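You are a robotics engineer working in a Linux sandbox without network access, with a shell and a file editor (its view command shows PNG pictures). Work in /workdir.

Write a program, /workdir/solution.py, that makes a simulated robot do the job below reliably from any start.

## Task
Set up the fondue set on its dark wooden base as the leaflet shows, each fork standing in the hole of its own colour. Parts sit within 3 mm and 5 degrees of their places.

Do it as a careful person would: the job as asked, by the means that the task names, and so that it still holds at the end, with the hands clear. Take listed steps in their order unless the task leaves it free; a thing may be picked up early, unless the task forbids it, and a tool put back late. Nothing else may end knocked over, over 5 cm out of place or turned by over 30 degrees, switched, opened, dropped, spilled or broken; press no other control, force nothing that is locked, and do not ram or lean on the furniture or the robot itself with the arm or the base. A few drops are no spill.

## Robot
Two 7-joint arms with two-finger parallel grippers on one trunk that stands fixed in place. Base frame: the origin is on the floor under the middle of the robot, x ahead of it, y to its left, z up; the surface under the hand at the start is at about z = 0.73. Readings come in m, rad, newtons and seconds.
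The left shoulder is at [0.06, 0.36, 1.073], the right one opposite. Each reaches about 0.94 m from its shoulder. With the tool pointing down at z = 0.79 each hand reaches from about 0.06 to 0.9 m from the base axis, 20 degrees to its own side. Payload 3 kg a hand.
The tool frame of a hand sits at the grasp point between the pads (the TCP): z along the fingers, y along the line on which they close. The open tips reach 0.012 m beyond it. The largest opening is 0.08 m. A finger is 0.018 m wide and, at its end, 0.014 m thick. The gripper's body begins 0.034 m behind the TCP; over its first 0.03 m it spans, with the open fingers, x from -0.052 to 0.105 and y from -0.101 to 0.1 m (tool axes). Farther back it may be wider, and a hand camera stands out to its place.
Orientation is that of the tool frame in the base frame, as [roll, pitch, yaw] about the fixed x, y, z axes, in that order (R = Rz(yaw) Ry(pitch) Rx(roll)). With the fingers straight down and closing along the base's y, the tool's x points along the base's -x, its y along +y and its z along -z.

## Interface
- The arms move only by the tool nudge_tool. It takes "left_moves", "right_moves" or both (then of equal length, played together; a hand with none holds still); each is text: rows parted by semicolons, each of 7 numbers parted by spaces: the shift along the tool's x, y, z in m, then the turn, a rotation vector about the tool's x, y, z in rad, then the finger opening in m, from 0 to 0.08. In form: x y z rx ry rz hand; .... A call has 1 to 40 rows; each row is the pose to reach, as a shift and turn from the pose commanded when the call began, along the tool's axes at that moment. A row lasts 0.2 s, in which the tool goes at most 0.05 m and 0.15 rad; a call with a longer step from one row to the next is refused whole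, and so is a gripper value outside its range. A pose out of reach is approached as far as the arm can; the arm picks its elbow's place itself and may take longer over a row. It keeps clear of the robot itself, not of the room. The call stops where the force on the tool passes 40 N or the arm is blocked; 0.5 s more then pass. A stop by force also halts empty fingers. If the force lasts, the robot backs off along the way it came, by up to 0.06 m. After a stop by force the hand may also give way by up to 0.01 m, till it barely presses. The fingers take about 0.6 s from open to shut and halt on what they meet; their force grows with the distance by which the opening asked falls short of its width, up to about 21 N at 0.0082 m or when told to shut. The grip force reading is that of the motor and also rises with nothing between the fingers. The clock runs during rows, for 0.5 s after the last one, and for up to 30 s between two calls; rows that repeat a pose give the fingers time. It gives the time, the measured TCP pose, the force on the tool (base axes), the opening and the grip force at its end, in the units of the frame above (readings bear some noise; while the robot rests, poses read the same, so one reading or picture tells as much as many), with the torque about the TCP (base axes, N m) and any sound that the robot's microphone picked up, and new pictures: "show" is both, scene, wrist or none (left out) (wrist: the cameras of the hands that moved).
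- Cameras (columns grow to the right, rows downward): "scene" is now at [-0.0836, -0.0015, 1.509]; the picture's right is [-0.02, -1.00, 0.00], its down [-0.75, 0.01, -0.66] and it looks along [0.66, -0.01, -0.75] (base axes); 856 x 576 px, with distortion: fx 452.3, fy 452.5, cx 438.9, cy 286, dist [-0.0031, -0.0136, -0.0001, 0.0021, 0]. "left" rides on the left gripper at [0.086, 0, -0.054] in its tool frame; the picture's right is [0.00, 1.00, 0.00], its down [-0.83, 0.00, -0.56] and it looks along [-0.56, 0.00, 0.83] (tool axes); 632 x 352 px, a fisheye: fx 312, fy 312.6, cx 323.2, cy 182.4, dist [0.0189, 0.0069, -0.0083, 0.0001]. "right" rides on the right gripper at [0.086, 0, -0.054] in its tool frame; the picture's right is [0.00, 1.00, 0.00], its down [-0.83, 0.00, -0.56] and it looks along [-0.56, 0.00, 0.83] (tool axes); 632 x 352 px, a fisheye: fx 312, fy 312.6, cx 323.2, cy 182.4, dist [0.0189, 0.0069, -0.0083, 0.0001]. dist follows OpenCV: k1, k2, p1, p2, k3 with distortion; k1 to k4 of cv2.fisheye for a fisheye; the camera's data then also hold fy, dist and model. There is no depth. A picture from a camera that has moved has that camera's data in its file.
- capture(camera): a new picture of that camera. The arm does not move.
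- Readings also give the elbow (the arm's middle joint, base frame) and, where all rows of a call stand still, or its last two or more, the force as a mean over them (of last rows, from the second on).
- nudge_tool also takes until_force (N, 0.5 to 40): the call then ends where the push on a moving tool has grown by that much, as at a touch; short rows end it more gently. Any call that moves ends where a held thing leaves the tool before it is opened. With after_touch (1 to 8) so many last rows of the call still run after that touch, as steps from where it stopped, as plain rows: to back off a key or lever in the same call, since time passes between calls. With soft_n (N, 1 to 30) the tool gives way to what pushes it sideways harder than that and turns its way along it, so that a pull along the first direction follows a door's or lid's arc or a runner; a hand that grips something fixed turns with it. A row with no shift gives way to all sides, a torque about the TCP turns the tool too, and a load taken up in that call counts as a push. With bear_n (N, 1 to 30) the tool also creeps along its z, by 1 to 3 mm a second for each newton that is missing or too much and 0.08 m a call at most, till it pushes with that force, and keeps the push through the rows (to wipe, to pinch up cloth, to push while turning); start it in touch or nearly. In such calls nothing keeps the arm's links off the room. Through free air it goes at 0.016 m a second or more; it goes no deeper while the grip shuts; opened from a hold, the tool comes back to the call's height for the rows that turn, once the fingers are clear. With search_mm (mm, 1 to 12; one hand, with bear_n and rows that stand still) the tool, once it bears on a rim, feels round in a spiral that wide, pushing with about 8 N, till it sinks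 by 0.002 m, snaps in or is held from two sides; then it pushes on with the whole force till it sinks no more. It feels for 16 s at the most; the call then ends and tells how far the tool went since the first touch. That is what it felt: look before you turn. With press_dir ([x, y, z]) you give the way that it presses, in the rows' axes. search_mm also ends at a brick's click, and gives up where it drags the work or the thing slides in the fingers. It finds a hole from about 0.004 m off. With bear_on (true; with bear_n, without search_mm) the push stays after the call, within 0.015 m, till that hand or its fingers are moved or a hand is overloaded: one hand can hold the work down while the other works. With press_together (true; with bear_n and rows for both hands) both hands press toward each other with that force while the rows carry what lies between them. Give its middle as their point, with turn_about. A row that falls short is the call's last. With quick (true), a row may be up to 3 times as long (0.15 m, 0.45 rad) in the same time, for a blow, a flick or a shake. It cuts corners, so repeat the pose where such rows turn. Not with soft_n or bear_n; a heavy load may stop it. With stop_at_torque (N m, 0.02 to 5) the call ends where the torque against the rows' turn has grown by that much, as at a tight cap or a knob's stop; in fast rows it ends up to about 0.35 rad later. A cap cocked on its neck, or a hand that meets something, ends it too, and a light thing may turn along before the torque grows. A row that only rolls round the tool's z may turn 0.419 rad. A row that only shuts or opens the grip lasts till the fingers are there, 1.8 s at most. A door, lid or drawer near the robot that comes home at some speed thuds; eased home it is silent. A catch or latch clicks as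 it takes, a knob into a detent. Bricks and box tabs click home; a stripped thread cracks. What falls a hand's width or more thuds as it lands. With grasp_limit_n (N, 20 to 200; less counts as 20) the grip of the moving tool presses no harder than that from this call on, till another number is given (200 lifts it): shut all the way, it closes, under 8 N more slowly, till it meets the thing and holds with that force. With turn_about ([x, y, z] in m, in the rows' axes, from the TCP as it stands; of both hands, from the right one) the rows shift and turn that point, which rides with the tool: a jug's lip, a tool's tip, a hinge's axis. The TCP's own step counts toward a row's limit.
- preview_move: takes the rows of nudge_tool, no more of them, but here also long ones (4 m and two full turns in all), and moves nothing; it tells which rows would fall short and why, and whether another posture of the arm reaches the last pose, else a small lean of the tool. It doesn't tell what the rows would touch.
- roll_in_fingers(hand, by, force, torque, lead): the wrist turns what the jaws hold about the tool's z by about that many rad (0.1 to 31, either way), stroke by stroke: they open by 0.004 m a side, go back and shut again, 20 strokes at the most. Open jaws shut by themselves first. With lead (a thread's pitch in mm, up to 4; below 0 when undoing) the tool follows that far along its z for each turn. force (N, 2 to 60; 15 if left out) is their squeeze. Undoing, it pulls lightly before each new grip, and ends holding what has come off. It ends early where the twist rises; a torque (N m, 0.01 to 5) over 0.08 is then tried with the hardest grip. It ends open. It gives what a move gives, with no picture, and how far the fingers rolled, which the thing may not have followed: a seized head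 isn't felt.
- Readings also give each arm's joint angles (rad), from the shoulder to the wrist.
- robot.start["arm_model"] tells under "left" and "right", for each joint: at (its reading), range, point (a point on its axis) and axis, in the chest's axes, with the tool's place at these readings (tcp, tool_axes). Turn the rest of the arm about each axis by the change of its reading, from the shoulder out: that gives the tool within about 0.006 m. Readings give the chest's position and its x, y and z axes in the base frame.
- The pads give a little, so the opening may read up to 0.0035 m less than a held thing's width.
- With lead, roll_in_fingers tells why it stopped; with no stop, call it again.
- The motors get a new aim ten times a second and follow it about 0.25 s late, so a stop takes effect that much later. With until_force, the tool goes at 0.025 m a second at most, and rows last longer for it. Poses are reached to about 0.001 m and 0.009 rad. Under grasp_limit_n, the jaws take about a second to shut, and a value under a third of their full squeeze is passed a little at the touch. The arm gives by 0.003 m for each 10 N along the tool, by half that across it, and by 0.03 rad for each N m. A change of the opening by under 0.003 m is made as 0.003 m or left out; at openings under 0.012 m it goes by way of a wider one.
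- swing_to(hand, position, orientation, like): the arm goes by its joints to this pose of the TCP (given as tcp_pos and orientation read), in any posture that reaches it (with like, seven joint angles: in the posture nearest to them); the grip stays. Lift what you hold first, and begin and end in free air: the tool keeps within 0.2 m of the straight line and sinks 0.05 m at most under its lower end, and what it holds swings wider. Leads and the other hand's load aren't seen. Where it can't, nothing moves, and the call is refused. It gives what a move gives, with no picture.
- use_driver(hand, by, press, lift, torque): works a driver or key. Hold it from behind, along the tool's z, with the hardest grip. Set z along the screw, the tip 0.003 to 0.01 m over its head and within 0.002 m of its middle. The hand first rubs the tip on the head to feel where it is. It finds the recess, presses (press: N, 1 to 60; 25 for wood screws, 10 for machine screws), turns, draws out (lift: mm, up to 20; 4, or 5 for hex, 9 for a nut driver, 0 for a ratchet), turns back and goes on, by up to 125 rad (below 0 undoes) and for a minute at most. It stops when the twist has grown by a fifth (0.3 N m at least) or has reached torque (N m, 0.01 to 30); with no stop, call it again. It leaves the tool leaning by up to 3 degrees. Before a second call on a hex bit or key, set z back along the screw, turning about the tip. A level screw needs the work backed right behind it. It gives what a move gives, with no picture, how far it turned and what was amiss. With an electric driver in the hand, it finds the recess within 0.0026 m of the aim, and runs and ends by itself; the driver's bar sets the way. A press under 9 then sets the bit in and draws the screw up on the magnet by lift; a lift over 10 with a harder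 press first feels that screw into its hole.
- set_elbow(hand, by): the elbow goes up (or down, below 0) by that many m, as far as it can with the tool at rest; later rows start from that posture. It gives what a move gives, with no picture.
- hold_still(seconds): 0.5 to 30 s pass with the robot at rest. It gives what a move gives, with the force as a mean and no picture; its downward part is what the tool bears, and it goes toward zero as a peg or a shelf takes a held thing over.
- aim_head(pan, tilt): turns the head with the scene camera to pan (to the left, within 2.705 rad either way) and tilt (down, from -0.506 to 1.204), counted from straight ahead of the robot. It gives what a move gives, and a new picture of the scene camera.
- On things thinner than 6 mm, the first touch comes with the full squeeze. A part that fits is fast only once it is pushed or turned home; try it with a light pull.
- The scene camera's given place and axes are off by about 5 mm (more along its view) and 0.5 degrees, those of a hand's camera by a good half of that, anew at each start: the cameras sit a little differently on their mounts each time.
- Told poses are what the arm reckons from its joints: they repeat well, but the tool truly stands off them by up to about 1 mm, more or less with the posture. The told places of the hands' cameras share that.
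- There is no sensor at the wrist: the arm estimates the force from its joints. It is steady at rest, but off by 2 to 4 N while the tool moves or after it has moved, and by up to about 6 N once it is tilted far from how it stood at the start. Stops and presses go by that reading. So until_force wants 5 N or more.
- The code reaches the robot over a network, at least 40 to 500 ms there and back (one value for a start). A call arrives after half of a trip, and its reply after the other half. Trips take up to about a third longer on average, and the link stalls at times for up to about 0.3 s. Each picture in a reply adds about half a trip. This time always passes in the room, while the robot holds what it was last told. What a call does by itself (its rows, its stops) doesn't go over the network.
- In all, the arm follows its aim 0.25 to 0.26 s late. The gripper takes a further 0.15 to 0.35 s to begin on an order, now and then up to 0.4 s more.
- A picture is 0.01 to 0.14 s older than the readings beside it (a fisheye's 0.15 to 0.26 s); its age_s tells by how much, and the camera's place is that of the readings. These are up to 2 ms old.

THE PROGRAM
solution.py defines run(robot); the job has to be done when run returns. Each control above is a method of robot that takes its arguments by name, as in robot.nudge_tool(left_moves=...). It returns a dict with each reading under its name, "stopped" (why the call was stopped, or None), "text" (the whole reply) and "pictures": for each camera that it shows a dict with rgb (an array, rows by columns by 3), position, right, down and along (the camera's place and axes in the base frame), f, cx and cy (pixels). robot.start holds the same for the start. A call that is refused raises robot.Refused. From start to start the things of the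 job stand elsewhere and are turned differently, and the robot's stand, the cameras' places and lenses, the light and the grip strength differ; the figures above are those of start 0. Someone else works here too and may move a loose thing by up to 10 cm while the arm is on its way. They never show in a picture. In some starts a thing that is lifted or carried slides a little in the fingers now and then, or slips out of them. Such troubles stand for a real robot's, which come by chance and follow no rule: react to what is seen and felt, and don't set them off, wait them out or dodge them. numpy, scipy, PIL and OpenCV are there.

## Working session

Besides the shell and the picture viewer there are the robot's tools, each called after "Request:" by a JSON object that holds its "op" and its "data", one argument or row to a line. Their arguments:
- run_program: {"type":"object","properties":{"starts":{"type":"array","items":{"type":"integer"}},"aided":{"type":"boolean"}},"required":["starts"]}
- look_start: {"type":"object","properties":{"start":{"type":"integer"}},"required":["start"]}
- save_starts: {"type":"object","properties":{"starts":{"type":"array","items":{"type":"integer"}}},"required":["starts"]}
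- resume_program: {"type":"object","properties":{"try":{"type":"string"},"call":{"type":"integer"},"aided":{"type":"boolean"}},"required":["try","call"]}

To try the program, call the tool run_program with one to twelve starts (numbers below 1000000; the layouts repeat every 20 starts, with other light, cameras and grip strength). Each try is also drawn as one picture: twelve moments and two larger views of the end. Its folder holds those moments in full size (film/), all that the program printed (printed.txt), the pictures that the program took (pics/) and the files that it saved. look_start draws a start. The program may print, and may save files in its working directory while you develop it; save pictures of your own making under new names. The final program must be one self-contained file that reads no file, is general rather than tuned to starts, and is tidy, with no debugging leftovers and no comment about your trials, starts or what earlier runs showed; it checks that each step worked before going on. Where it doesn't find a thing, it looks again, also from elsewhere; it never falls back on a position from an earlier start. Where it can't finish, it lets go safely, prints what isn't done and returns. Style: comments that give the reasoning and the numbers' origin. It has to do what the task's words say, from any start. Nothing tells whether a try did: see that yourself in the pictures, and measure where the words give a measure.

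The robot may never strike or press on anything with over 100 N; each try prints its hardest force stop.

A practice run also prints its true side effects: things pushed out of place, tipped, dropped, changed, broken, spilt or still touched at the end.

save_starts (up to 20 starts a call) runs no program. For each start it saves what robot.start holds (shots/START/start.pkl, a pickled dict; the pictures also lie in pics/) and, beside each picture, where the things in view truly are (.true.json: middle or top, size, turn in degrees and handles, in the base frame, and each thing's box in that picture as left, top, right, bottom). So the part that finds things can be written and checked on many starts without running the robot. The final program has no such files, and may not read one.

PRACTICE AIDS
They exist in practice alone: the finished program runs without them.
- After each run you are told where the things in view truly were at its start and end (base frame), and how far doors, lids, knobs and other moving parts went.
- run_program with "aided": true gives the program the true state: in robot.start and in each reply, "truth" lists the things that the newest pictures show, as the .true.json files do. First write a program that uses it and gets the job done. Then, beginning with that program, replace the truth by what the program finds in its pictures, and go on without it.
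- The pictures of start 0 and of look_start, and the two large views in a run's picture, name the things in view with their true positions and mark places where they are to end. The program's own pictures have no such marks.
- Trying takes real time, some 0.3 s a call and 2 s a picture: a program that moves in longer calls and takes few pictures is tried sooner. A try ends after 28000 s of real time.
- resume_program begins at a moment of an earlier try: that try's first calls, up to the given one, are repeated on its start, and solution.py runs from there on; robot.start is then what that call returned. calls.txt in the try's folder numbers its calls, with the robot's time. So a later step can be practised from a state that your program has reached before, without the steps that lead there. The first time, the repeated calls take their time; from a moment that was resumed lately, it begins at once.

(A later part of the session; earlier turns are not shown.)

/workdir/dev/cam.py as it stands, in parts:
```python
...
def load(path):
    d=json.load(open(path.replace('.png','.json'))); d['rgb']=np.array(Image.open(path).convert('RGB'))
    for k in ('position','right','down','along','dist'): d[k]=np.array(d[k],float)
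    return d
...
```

View /workdir/start0/pics/000_scene.png

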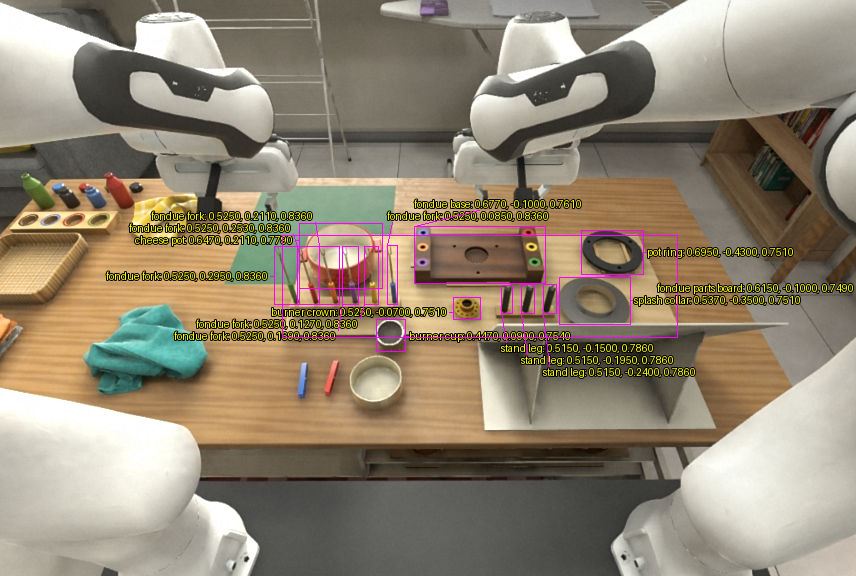

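```bash
cd /workdir && cat tools_truth.py dev/logmont.py dev/mont.py dev/cam.py dev/geo_base.py; ls runs/007_start0 shots/0 shots/0/pics; cat runs/007_start0/printed.txt | cut -c1-260
```

```text
import json,glob
def truth(s):
    T=[]
    for c in ['scene','left','right']:
        for t in json.load(open(f'shots/{s}/pics/000_{c}.true.json'))['things']:
            if not any(u['name']==t['name'] and u['centre']==t['centre'] for u in T): T.append(t)
    return T
if __name__=='__main__':
    import pickle
    for s in range(20):
        d=pickle.load(open(f'shots/{s}/start.pkl','rb'))
        print('==',s,d['left_tcp_pos'],d['right_tcp_pos'],d['head pan, tilt'],d['chest position'])
        T=truth(s)
        for t in sorted(T,key=lambda t:(t['name'],t['centre'][1])):
            if s<1 or t['name'] not in ('fondue fork','stand leg'): print('  ',t['name'],t['centre'],t['size'],t['yaw'],t['tilt'],t['foot_top_z'])
        print('   forks',sorted([tuple(t['centre'][:2]) for t in T if t['name']=='fondue fork']))
        print('   legs',sorted([tuple(t['centre'][:2]) for t in T if t['name']=='stand leg']))
import pickle,sys
from PIL import Image, ImageDraw
log=pickle.load(open(sys.argv[1],'rb')); cols=int(sys.argv[2]); w=1896//cols; h=w*352//632
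ids=eval(sys.argv[3]) if len(sys.argv)>3 else range(len(log))
ids=[i for i in ids if i<len(log)]
W=Image.new('RGB',(cols*w,-(-len(ids)//cols)*h))
    e=log[i]; im=Image.fromarray(e[3]['rgb']).rotate(180).resize((w,h),Image.LANCZOS); ImageDraw.Draw(im).text((2,2),f"{i} {e[0]} {e[1]}",fill=(255,255,0))
    W.paste(im,((k%cols)*w,(k//cols)*h))
W.save('/tmp/a.png')
import sys,glob
from PIL import Image, ImageDraw
# mont.py out cols scale files...
out,cols,sc=sys.argv[1],int(sys.argv[2]),float(sys.argv[3]); fs=sys.argv[4:]
ims=[Image.open(f).convert('RGB') for f in fs]
ims=[i.resize((int(i.width*sc),int(i.height*sc)),Image.LANCZOS) for i in ims]
w=max(i.width for i in ims);h=max(i.height for i in ims)
W=Image.new('RGB',(w*cols,h*((len(ims)+cols-1)//cols)))
for k,(i,f) in enumerate(zip(ims,fs)):
    ImageDraw.Draw(i).text((3,3),'/'.join(f.split('/')[-3::2]),fill=(255,255,0)); W.paste(i,((k%cols)*w,(k//cols)*h))
W.save(out)
import numpy as np, cv2, json
from PIL import Image
def load(path):
    d=json.load(open(path.replace('.png','.json'))); d['rgb']=np.array(Image.open(path).convert('RGB'))
    for k in ('position','right','down','along','dist'): d[k]=np.array(d[k],float)
    return d
def project(c,P):
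    P=np.asarray(P,float)-c['position']
    x,y,z=P@c['right'],P@c['down'],P@c['along']
    k=c['dist']
    if c['model']=='fisheye':
        r=np.hypot(x,y)+1e-12; t=np.arctan2(r,z); t2=t*t
        s=t*(1+t2*(k[0]+t2*(k[1]+t2*(k[2]+t2*k[3]))))/r
        u,v=x*s,y*s
    else:
        x=x/z;y=y/z;r2=x*x+y*y; s=1+r2*(k[0]+r2*(k[1]+r2*k[4]))
        u=x*s+2*k[2]*x*y+k[3]*(r2+2*x*x); v=y*s+k[2]*(r2+2*y*y)+2*k[3]*x*y
    return np.stack([c['f']*u+c['cx'],c['fy']*v+c['cy']],-1)
def ray(c,uv):
    uv=np.asarray(uv,float); u=(uv[...,0]-c['cx'])/c['f']; v=(uv[...,1]-c['cy'])/c['fy']; k=c['dist']
    if c['model']=='fisheye':
        r=np.hypot(u,v)+1e-12; t=r.copy()
        for _ in range(10):
            t2=t*t; t=r/(1+t2*(k[0]+t2*(k[1]+t2*(k[2]+t2*k[3]))))
        x,y,z=u/r*np.sin(t),v/r*np.sin(t),np.cos(t)
    else:
        x,y=u.copy(),v.copy()
        for _ in range(10):
            r2=x*x+y*y; s=1+r2*(k[0]+r2*(k[1]+r2*k[4]))
            x,y=(u-2*k[2]*x*y-k[3]*(r2+2*x*x))/s,(v-k[2]*(r2+2*y*y)-2*k[3]*x*y)/s
        z=np.ones_like(x)
    d=x[...,None]*c['right']+y[...,None]*c['down']+z[...,None]*c['along']
    return d/np.linalg.norm(d,axis=-1,keepdims=True)
def onz(c,uv,z):
    d=ray(c,uv); return c['position']+d*((z-c['position'][2])/d[...,2])[...,None]
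def rect(c,o,U,V,w,h,px,interp=cv2.INTER_CUBIC):
    a=(np.arange(int(w/px))-int(w/px)/2)*px; b=(np.arange(int(h/px))-int(h/px)/2)*px
    P=np.array(o)+a[None,:,None]*np.array(U,float)+b[:,None,None]*np.array(V,float)
    uv=project(c,P).astype(np.float32)
    return cv2.remap(c['rgb'],uv[...,0],uv[...,1],interp)
def grid(im,px,step=0.01,col=(0,255,255)):
    im=im.copy(); h,w=im.shape[:2]
    for k in range(-60,61):
        x=int(round(w/2+k*step/px)); y=int(round(h/2+k*step/px))
        L=12 if k%5==0 else 6
        if 0<=x<w: im[:L,x]=col; im[-L:,x]=col; im[h//2-2:h//2+3,x]=col
        if 0<=y<h: im[y,:L]=col; im[y,-L:]=col; im[y,w//2-2:w//2+3]=col
    return im
import pickle,sys
exec(open('/workdir/src/10_core.py').read())
log=pickle.load(open('/workdir/runs/006_start0/log.pkl','rb'))
B=upright([0.677,-0.1,0.739],np.pi/2)
def feats(g):
    a,b,zt,rl,zd=g
    return np.array([[sx*a,k*b,zt] for sx in(-1,1) for k in(-1,0,1)]+[[rl*np.cos(t),rl*np.sin(t),zd] for t in np.radians([90,210,330])])
g0=np.array([.125,.048,.045,.059,.016])
mounts={}
for side in('right','left'):
    obs=[]
    for i,(tag,s,d,c) in enumerate(log):
        if s!=side or tag not in('cal','back') : continue
        v=View(c)
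        for k,P in enumerate(B(feats(g0))):
            r=0.0125 if k<6 else 0.004
            if not v.shows(v.project(P),12): continue
            f=fit_pose([v],lambda e:circle(r,0,ANY if k<6 else DARK_INSIDE,32),upright(P),[.005,.005,0,0,0,0],(8,6,4,2,2))
            if f.support>0.8: obs.append((i,v,k,v.project(f.pose.p)))
    ids=sorted({o[0] for o in obs})
    def res(x):
        M=Pose().stepped(x[:6]); Bp=B.stepped([*x[6:9],0,0,x[9]]); F=Bp(feats([x[10],x[11],0.045,x[12],x[13]]))
        out=[]
        for i,v,k,uv in obs:
            e=x[14+6*ids.index(i):][:6]
            v.pose=v.told.stepped(e)@M; out.append(v.project(F[k])-uv)
        return np.concatenate(out+[x[14:]/np.tile([.0004]*3+[.001]*3,len(ids))*0.3,x[:6]/[.003,.003,.003,.005,.005,.005]*0.3])
    x0=np.r_[np.zeros(10),.125,.048,.059,.016,np.zeros(6*len(ids))]
    r=least_squares(res,x0,x_scale=1e-3,loss='soft_l1',f_scale=0.5)
    print(side,len(obs),'mount',np.round(r.x[:6]*1e3,2),'base',np.round(r.x[6:10]*1e3,2),'geo',np.round(r.x[10:14]*1e3,2),'rms',np.sqrt(np.mean(r.fun[:2*len(obs)]**2)), np.median(np.abs(r.fun[:2*len(obs)])))
    print(np.round(np.std(r.x[14:].reshape(-1,6),0)*1e3,2)); print('sd',np.round(np.sqrt(np.diag(np.linalg.inv(r.jac.T@r.jac)))[:14]*0.3*1e3,2))
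    mounts[side]=r.x[:6]
pickle.dump(mounts,open('/tmp/mounts6.pkl','wb'))
runs/007_start0:
calls.txt
film
film.png
log.pkl
pics
printed.txt
solution.py

shots/0:
pics
start.pkl

shots/0/pics:
000_left.json
000_left.png
000_left.true.json
000_right.json
000_right.png
000_right.true.json
000_scene.json
000_scene.png
000_scene.true.json
cup plan 1.00 1.00 right lean 15
   grip z 0.7653 err [-0.1 -0.6 -0.3] [ 3.  0. -0.] F [-1.7 -1.8 -0.7] T [0.3, -0.24, 0.04] w 0.0555 21.2  
   lift z 0.8151 err [-0.4 -0.7 -0.5] [ 5.  0. -0.] F [ 0.5 -3.1 -1.9] T [0.29, -0.08, 0.01] w 0.0555 21.6  
   hover z 0.8009 err [ 0.2 -0.7 -0.1] [ 2. -2.  0.] F [ 1.5 -2.4 -1. ] T [0.05, 0.05, 0.02] w 0.0555 20.9  
   down 10.9 z 0.7879 err [0. 0. 0.] [0. 0. 0.] F [ 1.1 -3.5  0.4] T [0.36, 0.08, -0.07] w 0.0555 21.1 stopped in row 6 (right hand): the force on the tool changed by as much as was asked; the commanded pose now lies on the row's line, as far along as the tool
   search 0.4 z 0.7774 err [0. 0. 0.] [0. 0. 0.] F [-0.3 -2.6  8. ] T [0.42, -0.22, -0.02] w 0.0541 18.5  
["right joints allow a turn about the tool's z of: [2.443, -4.014]", 'the right tool went since the first touch: [-0.0016, -0.0014, -0.0012]']
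   truth [([0.676, -0.101, 0.767], -49.0, 0)] [ 0.677 -0.1    0.765]
crown plan 1.00 1.00 right lean 23
   grip z 0.7633 err [ 0.  -0.2 -2.7] [-2.  3.  8.] F [ 2.2 -3.5  6.8] T [0.31, 0.05, 0.06] w 0.0283 21.4  
   lift z 0.8119 err [-0.4  0.2 -4.1] [-3.  5.  6.] F [-0.2 -2.5 -0.7] T [0.26, -0.07, 0.02] w 0.0283 20.7  
   hover z 0.8168 err [-0.8 -1.2 -5.2] [-3.  7.  7.] F [-1.  -3.9  0.6] T [0.34, -0.16, -0.11] w 0.0283 21.1  
   down -1.8 z 0.8022 err [0. 0. 0.] [0. 0. 0.] F [-1.  -3.   1.3] T [0.19, -0.18, 0.04] w 0.0283 20.8 stopped in row 8 (right hand): the force on the tool changed by as much as was asked; the commanded pose now lies on the row's line, as far along as the tool
   truth [([0.676, -0.101, 0.79], 83.0, 0)] [ 0.677 -0.1    0.789]
leg plan 1.00 1.00 right lean 23
   grip z 0.8112 err [ 0.2  0.6 -0.3] [ 0. -2.  4.] F [ 1.3 -3.   1.3] T [0.3, -0.01, 0.09] w 0.0148 20.3  
   lift z 0.8608 err [-0.8  0.8 -0.7] [ 0. -2.  4.] F [ 0.8 -5.   0.5] T [0.51, 0.02, -0.18] w 0.0148 21.2  
   hover z 0.8399 err [ 0.3  0.4 -0.1] [ 1. -2.  0.] F [ 0.6 -3.6 -0.9] T [0.16, -0.05, -0.06] w 0.0148 21.1  
   down 7.2 z 0.8272 err [0. 0. 0.] [0. 0. 0.] F [ 0.1 -3.5  0.9] T [0.19, -0.14, -0.13] w 0.0148 21.1 stopped in row 6 (right hand): the force on the tool changed by as much as was asked; the commanded pose now lies on the row's line, as far along as the tool
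   search -1.2 z 0.8188 err [0. 0. 0.] [0. 0. 0.] F [-0.2 -4.3  0.6] T [0.3, -0.22, -0.14] w 0.0146 20.8 stopped in row 5 (right hand): it sank and bears again, or is held from two sides; the commanded pose is now the measured one 
["right joints allow a turn about the tool's z of: [1.222, -4.887]", 'the right tool went since the first touch: [-0.0012, -0.0014, -0.0088]', 'stopped in row 5 (right hand): it sank and bears again, or is held from two sides; the commanded pose is now the mea
   truth [([0.705, -0.049, 0.794], 19.0, 0)] [ 0.7065 -0.0489  0.7945]
leg plan 1.00 1.00 right lean 23
   grip z 0.8117 err [0.2 0.1 0.2] [-2.  1. -0.] F [-0.7 -1.3  0.8] T [0.1, -0.21, -0.05] w 0.0148 20.8  
   lift z 0.8612 err [ 0.2 -0.2 -0.3] [-2.  1. -0.] F [ 0.5 -2.5  0.5] T [0.22, -0.13, -0.11] w 0.0148 21.0  
   hover z 0.8397 err [-0.8  0.2 -0.3] [-2.  1. -0.] F [ 0.2 -4.1 -0.9] T [0.39, -0.15, 0.05] w 0.0148 21.5  
   down 7.9 z 0.8279 err [0. 0. 0.] [0. 0. 0.] F [ 1.2 -3.1  1.3] T [0.32, 0.0, -0.04] w 0.0148 21.4 stopped in row 5 (right hand): the force on the tool changed by as much as was asked; the commanded pose now lies on the row's line, as far along as the tool g
   search -0.9 z 0.8191 err [0. 0. 0.] [0. 0. 0.] F [ 1.4 -4.   1.2] T [0.34, 0.02, -0.01] w 0.0146 21.2 stopped in row 5 (right hand): it sank and bears again, or is held from two sides; the commanded pose is now the measured one 
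["right joints allow a turn about the tool's z of: [2.618, -3.665]", 'the right tool went since the first touch: [-0.0009, -0.0014, -0.0087]', 'stopped in row 5 (right hand): it sank and bears again, or is held from two sides; the commanded pose is now the mea
   truth [([0.705, -0.151, 0.794], 94.0, 0)] [ 0.7065 -0.1511  0.7945]
leg plan 1.00 1.00 right lean 23
   grip z 0.8113 err [ 0.  -0.2 -0.2] [-2. -2.  0.] F [-0.2 -2.5  0.7] T [0.26, -0.11, 0.08] w 0.0148 21.5  
   lift z 0.8609 err [-0.1  0.  -0.6] [-2. -2.  0.] F [ 0.4 -4.4 -1.2] T [0.27, -0.17, -0.09] w 0.0148 21.2  
   hover z 0.8396 err [-0.2  0.2 -0.4] [-0. -2.  0.] F [ 1.9 -3.6  0.1] T [0.4, -0.06, -0.15] w 0.0148 21.3  
   down 7.4 z 0.8274 err [0. 0. 0.] [0. 0. 0.] F [ 2.2 -4.2  0. ] T [0.46, 0.08, -0.09] w 0.0148 21.4 stopped in row 6 (right hand): the force on the tool changed by as much as was asked; the commanded pose now lies on the row's line, as far along as the tool 
   search -1.2 z 0.8188 err [0. 0. 0.] [0. 0. 0.] F [ 1.8 -4.8  2.6] T [0.46, -0.08, -0.1] w 0.0148 20.6 stopped in row 5 (right hand): it sank and bears again, or is held from two sides; the commanded pose is now the measured one 
["right joints allow a turn about the tool's z of: [2.443, -4.189]", 'the right tool went since the first touch: [-0.0003, -0.0019, -0.0087]', 'stopped in row 5 (right hand): it sank and bears again, or is held from two sides; the commanded pose is now the mea
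   truth [([0.617, -0.101, 0.794], 100.0, 0)] [ 0.618  -0.1     0.7945]
ring plan 1.00 1.00 right lean 0
   grip z 0.7550 err [ 0.3  0.  -0.5] [ 1.  2. -2.] F [-1.  -3.6  0.5] T [0.28, -0.35, 0.34] w 0.0245 20.5  
   lift z 0.8052 err [ 0.3 -0.2 -0.3] [ 1.  2. -2.] F [-1.  -3.4 -1.7] T [0.54, -0.25, -0.07] w 0.0245 20.2  
   hover z 0.8584 err [-0.1 -0.3 -0.6] [-0.  2.  5.] F [-0.1 -4.3 -3.2] T [0.45, -0.08, -0.01] w 0.0245 21.0  
   down -2.0 z 0.8370 err [0. 0. 0.] [0. 0. 0.] F [-1.3 -3.3 -2.7] T [0.46, -0.28, 0.02] w 0.0245 21.3 stopped in row 13 (right hand): the force on the tool changed by as much as was asked; the commanded pose now lies on the row's line, as far along as the too
   truth [([0.677, -0.1, 0.833], -150.0, 0)] [ 0.677  -0.1     0.8345]
pot plan 1.00 1.00 left lean 0
   grip z 0.8081 err [-0.5  0.8  0.6] [-9.  0. -4.] F [-1.5 -0.5  2.4] T [0.27, 0.22, 0.14] w 0.0059 20.9  
   lift z 0.8580 err [ 0.2 -0.   0.5] [ 6.  2. -3.] F [-1.3 -0.9 -3.6] T [-0.21, -0.38, 0.0] w 0.0059 20.8  
   hover z 0.9196 err [0.4 0.  0.6] [ 2. -0. -7.] F [ 1.2  1.1 -5.4] T [-0.5, 0.35, -0.03] w 0.0061 21.5  
   down 6.4 z 0.9084 err [0. 0. 0.] [0. 0. 0.] F [-0.2 -0.8 -3.1] T [-0.25, 0.19, 0.14] w 0.0059 20.2 stopped in row 4 (left hand): the force on the tool changed by as much as was asked; the commanded pose now lies on the row's line, as far along as the tool g
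   search 5.9 z 0.9079 err [0. 0. 0.] [0. 0. 0.] F [-2.1  0.8  1. ] T [-0.29, 0.06, 0.05] w 0.0057 21.2  
["left joints allow a turn about the tool's z of: [4.014, -2.094]", 'the left tool went since the first touch: [0.0034, -0.0013, -0.0001]']
   truth [([0.677, -0.102, 0.871], 91.0, 0)] [ 0.677  -0.1     0.8735]
collar plan 1.00 1.00 right lean 15
   grip z 0.7627 err [ 1.4 -1.  -0.7] [  1.  -6. -10.] F [ 2.1 -3.2  1.2] T [0.35, -0.22, 0.03] w 0.0036 21.3  
   lift z 0.8112 err [ 0.5 -1.5 -2.2] [ 3. -4. -7.] F [ 0.7 -2.1 -1. ] T [0.14, -0.27, 0.01] w 0.0034 20.6  
   hover z 0.9482 err [-1.4 -0.1 -1.2] [ 1.  1. -4.] F [ 1.6 -3.8 -2.1] T [0.18, -0.15, 0.11] w 0.0034 20.7  
   down -3.1 z 0.9293 err [0. 0. 0.] [0. 0. 0.] F [ 1.2 -3.8  1.5] T [0.29, -0.08, -0.17] w 0.0036 21.2 stopped in row 10 (right hand): the force on the tool changed by as much as was asked; the commanded pose now lies on the row's line, as far along as the to
   truth [([0.674, -0.1, 0.92], 104.0, 3)] [ 0.677 -0.1    0.92 ]
fork plan 0.33 1.00 right lean 0
   grip z 0.9119 err [-3.3 -1.1 -4.1] [ 7. -6. -7.] F [ 2.3 -4.1  1. ] T [0.49, -0.01, 0.1] w 0.008 21.1  
   lift z 0.9617 err [-3.1 -0.8 -4.3] [ 7. -6. -7.] F [ 1.2 -4.2 -0.7] T [0.46, -0.17, 0.06] w 0.008 20.8  
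travel 1.0 1.1260000000000001 out of reach
   hover z 1.1091 err [0. 0. 0.] [0. 0. 0.] F [ 0.4 -2.7  0. ] T [0.28, -0.18, 0.04] w 0.008 21.1  
   down -6.7 z 0.9243 err [-1.6 -0.4  1.3] [ 4. -3.  3.] F [ 0.8 -4.8  0.6] T [0.25, 0.1, 0.06] w 0.008 21.5  
   truth [] [ 0.727 -0.227  0.851]
fork plan 0.33 1.00 right lean 0
   grip z 0.9167 err [-0.3  0.3  0.7] [ 2. -1.  3.] F [ 0.7 -3.   1.8] T [0.37, -0.21, 0.02] w 0.008 21.3  
   lift z 0.9664 err [-0.4 -0.3  0.4] [ 2. -1.  3.] F [ 0.8 -2.6 -1.3] T [0.32, -0.14, 0.06] w 0.008 20.8  
travel 1.0 1.1260000000000001 stopped in row 27 (right hand): the force on the tool passed its limit at 44 N (the readings are from after the stop); the commanded pose is now the measured one
   hover z 1.0286 err [0. 0. 0.] [0. 0. 0.] F [ 0.8 -4.5  4.4] T [0.04, 0.02, -0.1] w 0.0051 21.1 stopped in row 27 (right hand): the force on the tool passed its limit at 44 N (the readings are from after the stop); the commanded pose is now the measured one 
   down 100.7 z 1.0317 err [0. 0. 0.] [0. 0. 0.] F [-0.5 -3.4  3.3] T [0.1, -0.22, 0.03] w 0.004 20.9 stopped in row 4 (right hand): the force on the tool changed by as much as was asked; the commanded pose now lies on the row's line, as far along as the tool 
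Traceback (most recent call last):
  File "solution.py", line 781, in run
    for f,h in ((4,2),(1,1),(0,5)): J.move(F[f],S([*FORK_HOLES[h,:2],0.015]))
                                    ~~~~~~^^^^^^^^^^^^^^^^^^^^^^^^^^^^^^^^^^^
  File "solution.py", line 767, in move
    t=arm.glide(place.shifted(-0.008*Z),0.0015,until_force=6,show='wrist'); s.say(arm,'down %.1f'%((arm.pose.p[2]-place.p[2])*1e3)); s.shot(arm,k.name+' down')
                                                                                                                                     ~~~~~~^^^^^^^^^^^^^^^^^^^^
  File "solution.py", line 747, in shot
    s.log.append((tag,arm.side,{k:x for k,x in r.items() if k!='pictures'},r['pictures'][arm.side],arm.aim.p,arm.aim.R))
                                                                           ~~~~~~~~~~~~~^^^^^^^^^^
KeyError: 'right'
```

```bash
cd /workdir && python3 dev/logmont.py runs/007_start0/log.pkl 3 "[0,1,3,6,7,9,12,13,15,30,31,33]" && cp /tmp/a.png /tmp/a1.png && python3 dev/logmont.py runs/007_start0/log.pkl 3 "[36,37,39,41,42,43,45,47,48,49,50,54]" && cp /tmp/a.png /tmp/a2.png; cat runs/007_start0/calls.txt | cut -c1-150 | head -40
```

```text
1 4.0 s nudge_tool
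2 8.1 s nudge_tool
3 9.7 s nudge_tool
4 11.3 s nudge_tool
5 13.1 s nudge_tool
6 15.4 s nudge_tool
7 18.1 s nudge_tool
8 24.8 s nudge_tool
9 26.2 s nudge_tool
10 28.2 s nudge_tool
11 46.2 s nudge_tool
12 48.5 s nudge_tool
13 50.5 s nudge_tool
14 52.5 s nudge_tool
15 55.9 s nudge_tool
16 58.0 s nudge_tool
17 59.6 s nudge_tool
18 61.6 s nudge_tool
19 63.9 s nudge_tool
20 66.6 s nudge_tool
21 69.7 s nudge_tool
22 71.0 s nudge_tool
23 73.4 s nudge_tool
24 75.4 s nudge_tool
25 77.6 s nudge_tool
26 79.6 s nudge_tool
27 83.3 s nudge_tool
28 85.5 s nudge_tool
29 87.1 s nudge_tool
30 89.1 s nudge_tool
31 91.4 s nudge_tool
32 94.2 s nudge_tool
33 99.3 s nudge_tool
34 100.7 s nudge_tool
35 102.7 s nudge_tool
36 107.1 s nudge_tool
37 108.8 s nudge_tool
38 111.0 s nudge_tool
39 113.2 s nudge_tool
40 118.3 s nudge_tool
```

View /tmp/a1.png

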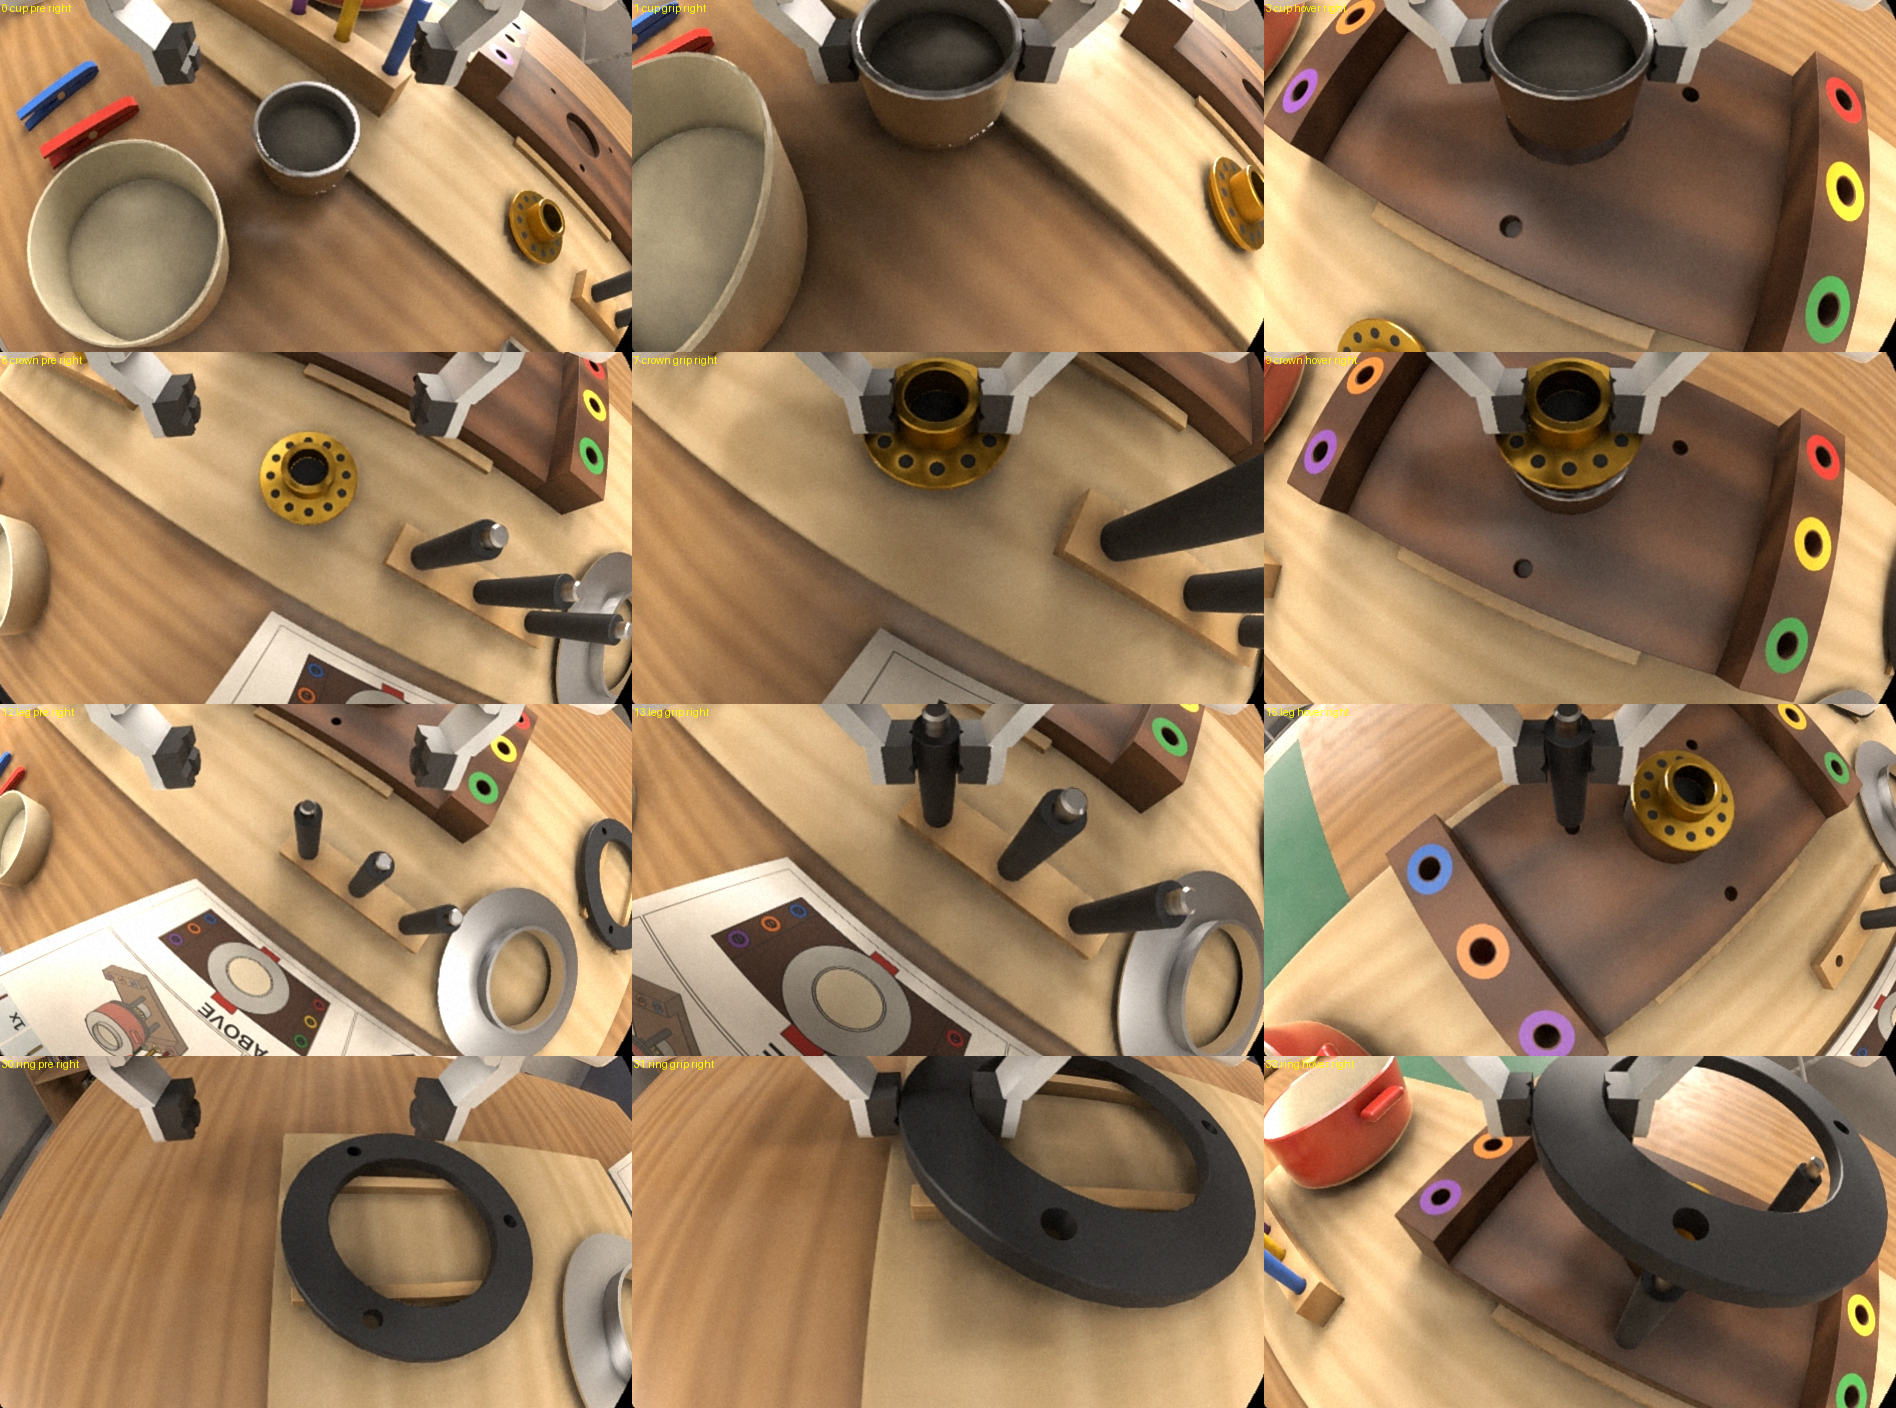

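View /tmp/a2.png

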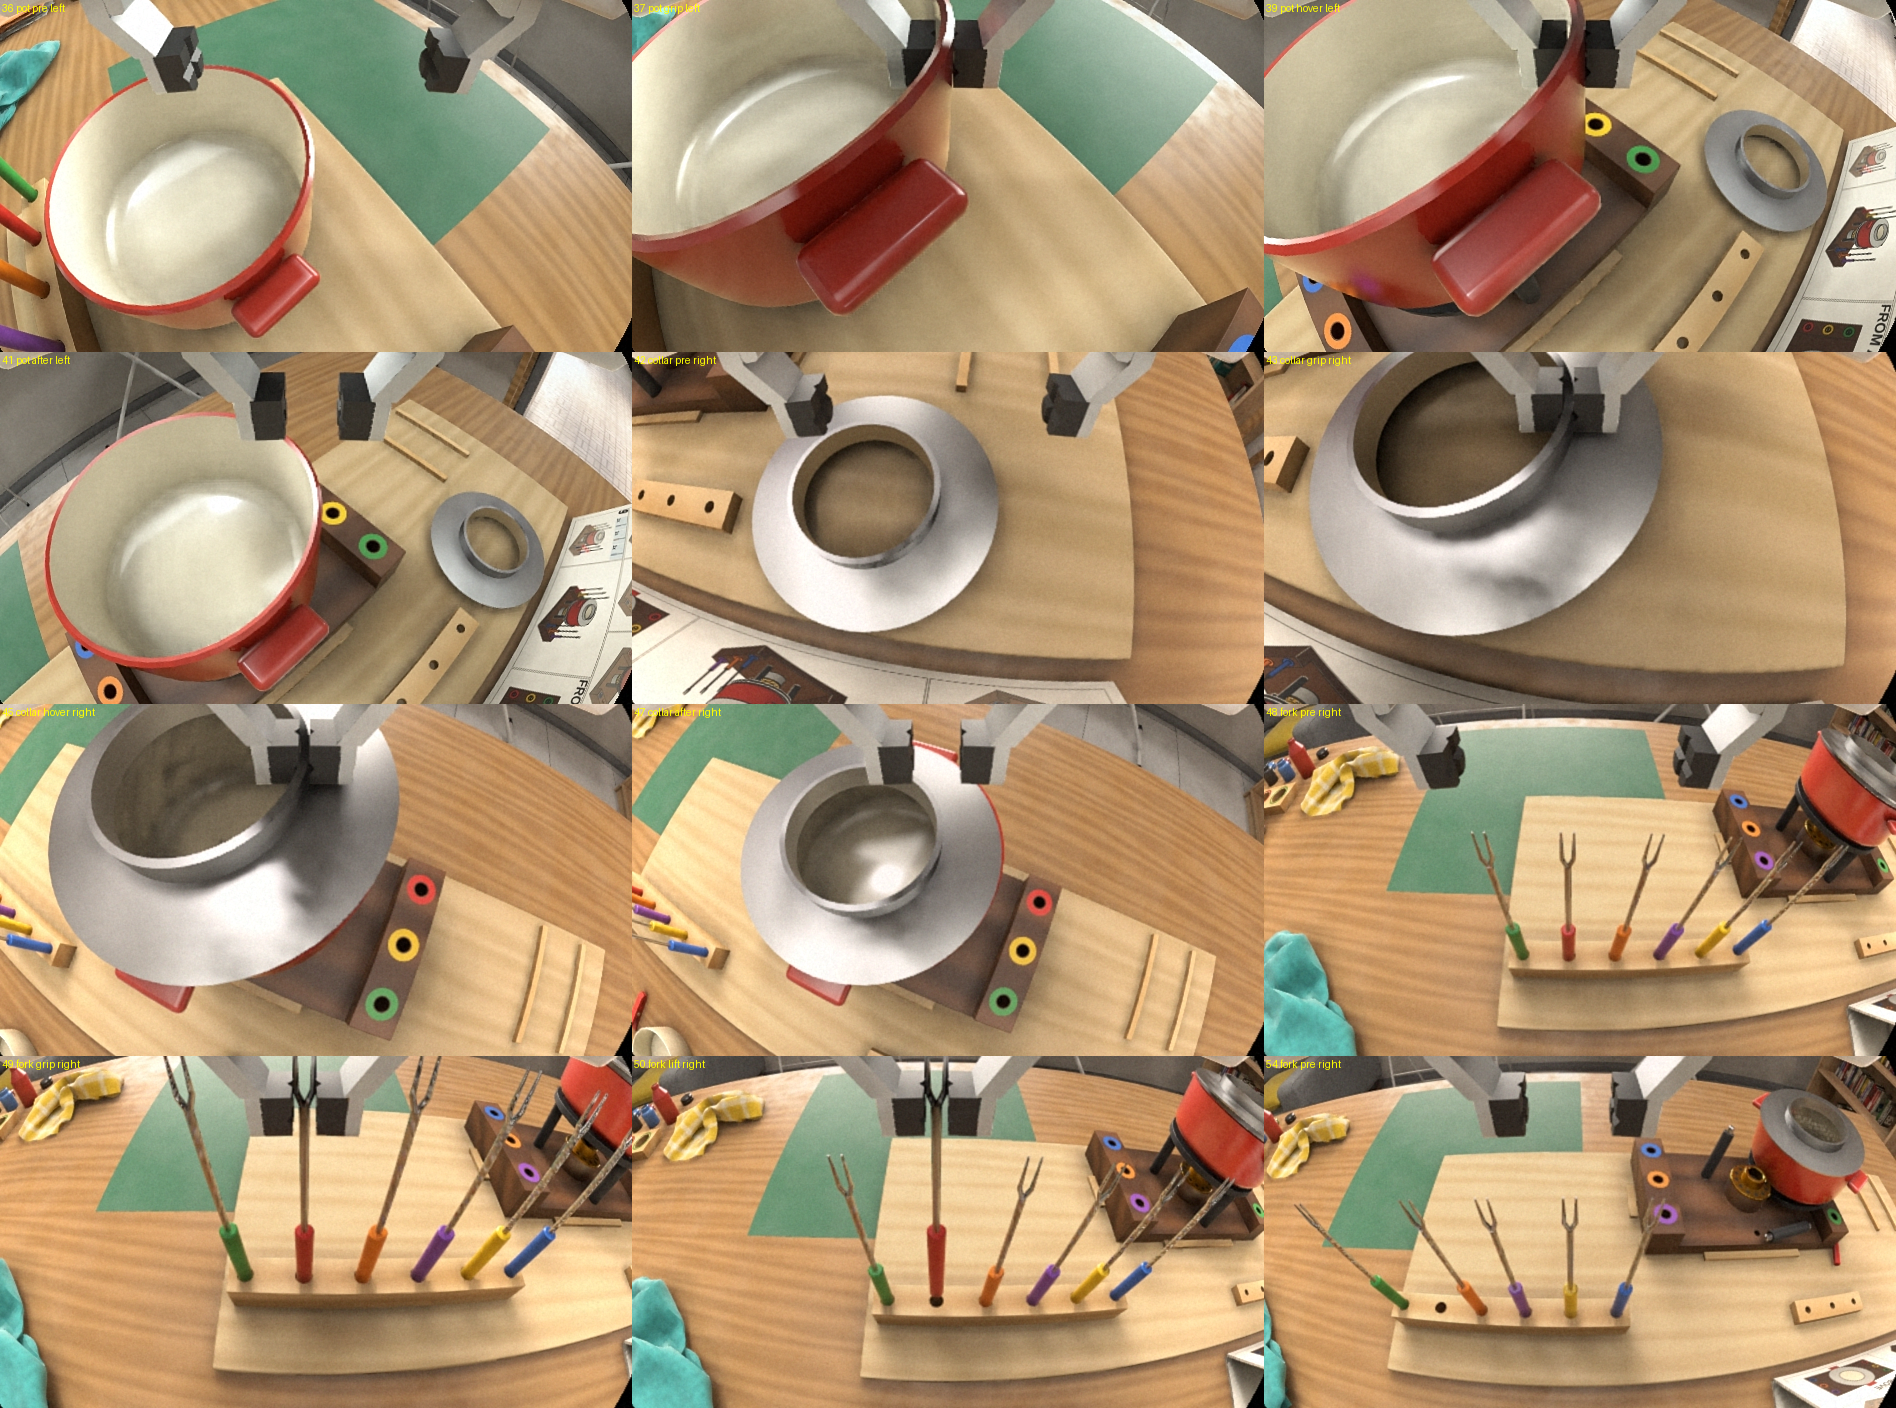

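```bash
cd /workdir && cat > /tmp/f.py <<'E'
from PIL import Image
import pickle,numpy as np
W=Image.new('RGB',(1900,4*330))
for k,(s,c) in enumerate([(0,'left'),(0,'right'),(4,'right'),(7,'left')]):
    d=pickle.load(open(f'shots/{s}/start.pkl','rb'))
    im=Image.fromarray(d['pictures'][c]['rgb']).rotate(180).crop((60,0,535,110)).resize((1900,440),Image.BICUBIC).crop((0,60,1900,390))
    W.paste(im,(0,330*k))
W.save('/tmp/a.png')
W=Image.new('RGB',(4*480,5*250))
for s in range(20):
    d=pickle.load(open(f'shots/{s}/start.pkl','rb'))
    W.paste(Image.fromarray(d['pictures']['scene']['rgb']).crop((230,170,760,446)).resize((480,250),Image.LANCZOS),((s%4)*480,(s//4)*250))
W.save('/tmp/b.png')
print(d.keys())
E
python3 /tmp/f.py
```

```text
dict_keys(['stopped', 'text', 'clock', 'left_tcp_pos', 'left_orientation', 'left_contact_force', 'left_torque', 'left_gripper_width', 'left_grasp_force', 'left_joint angles', 'left_elbow', 'right_tcp_pos', 'right_orientation', 'right_contact_force', 'right_torque', 'right_gripper_width', 'right_grasp_force', 'right_joint angles', 'right_elbow', 'chest position', 'chest axes', 'head pan, tilt', 'pictures', 'arm_model'])
```

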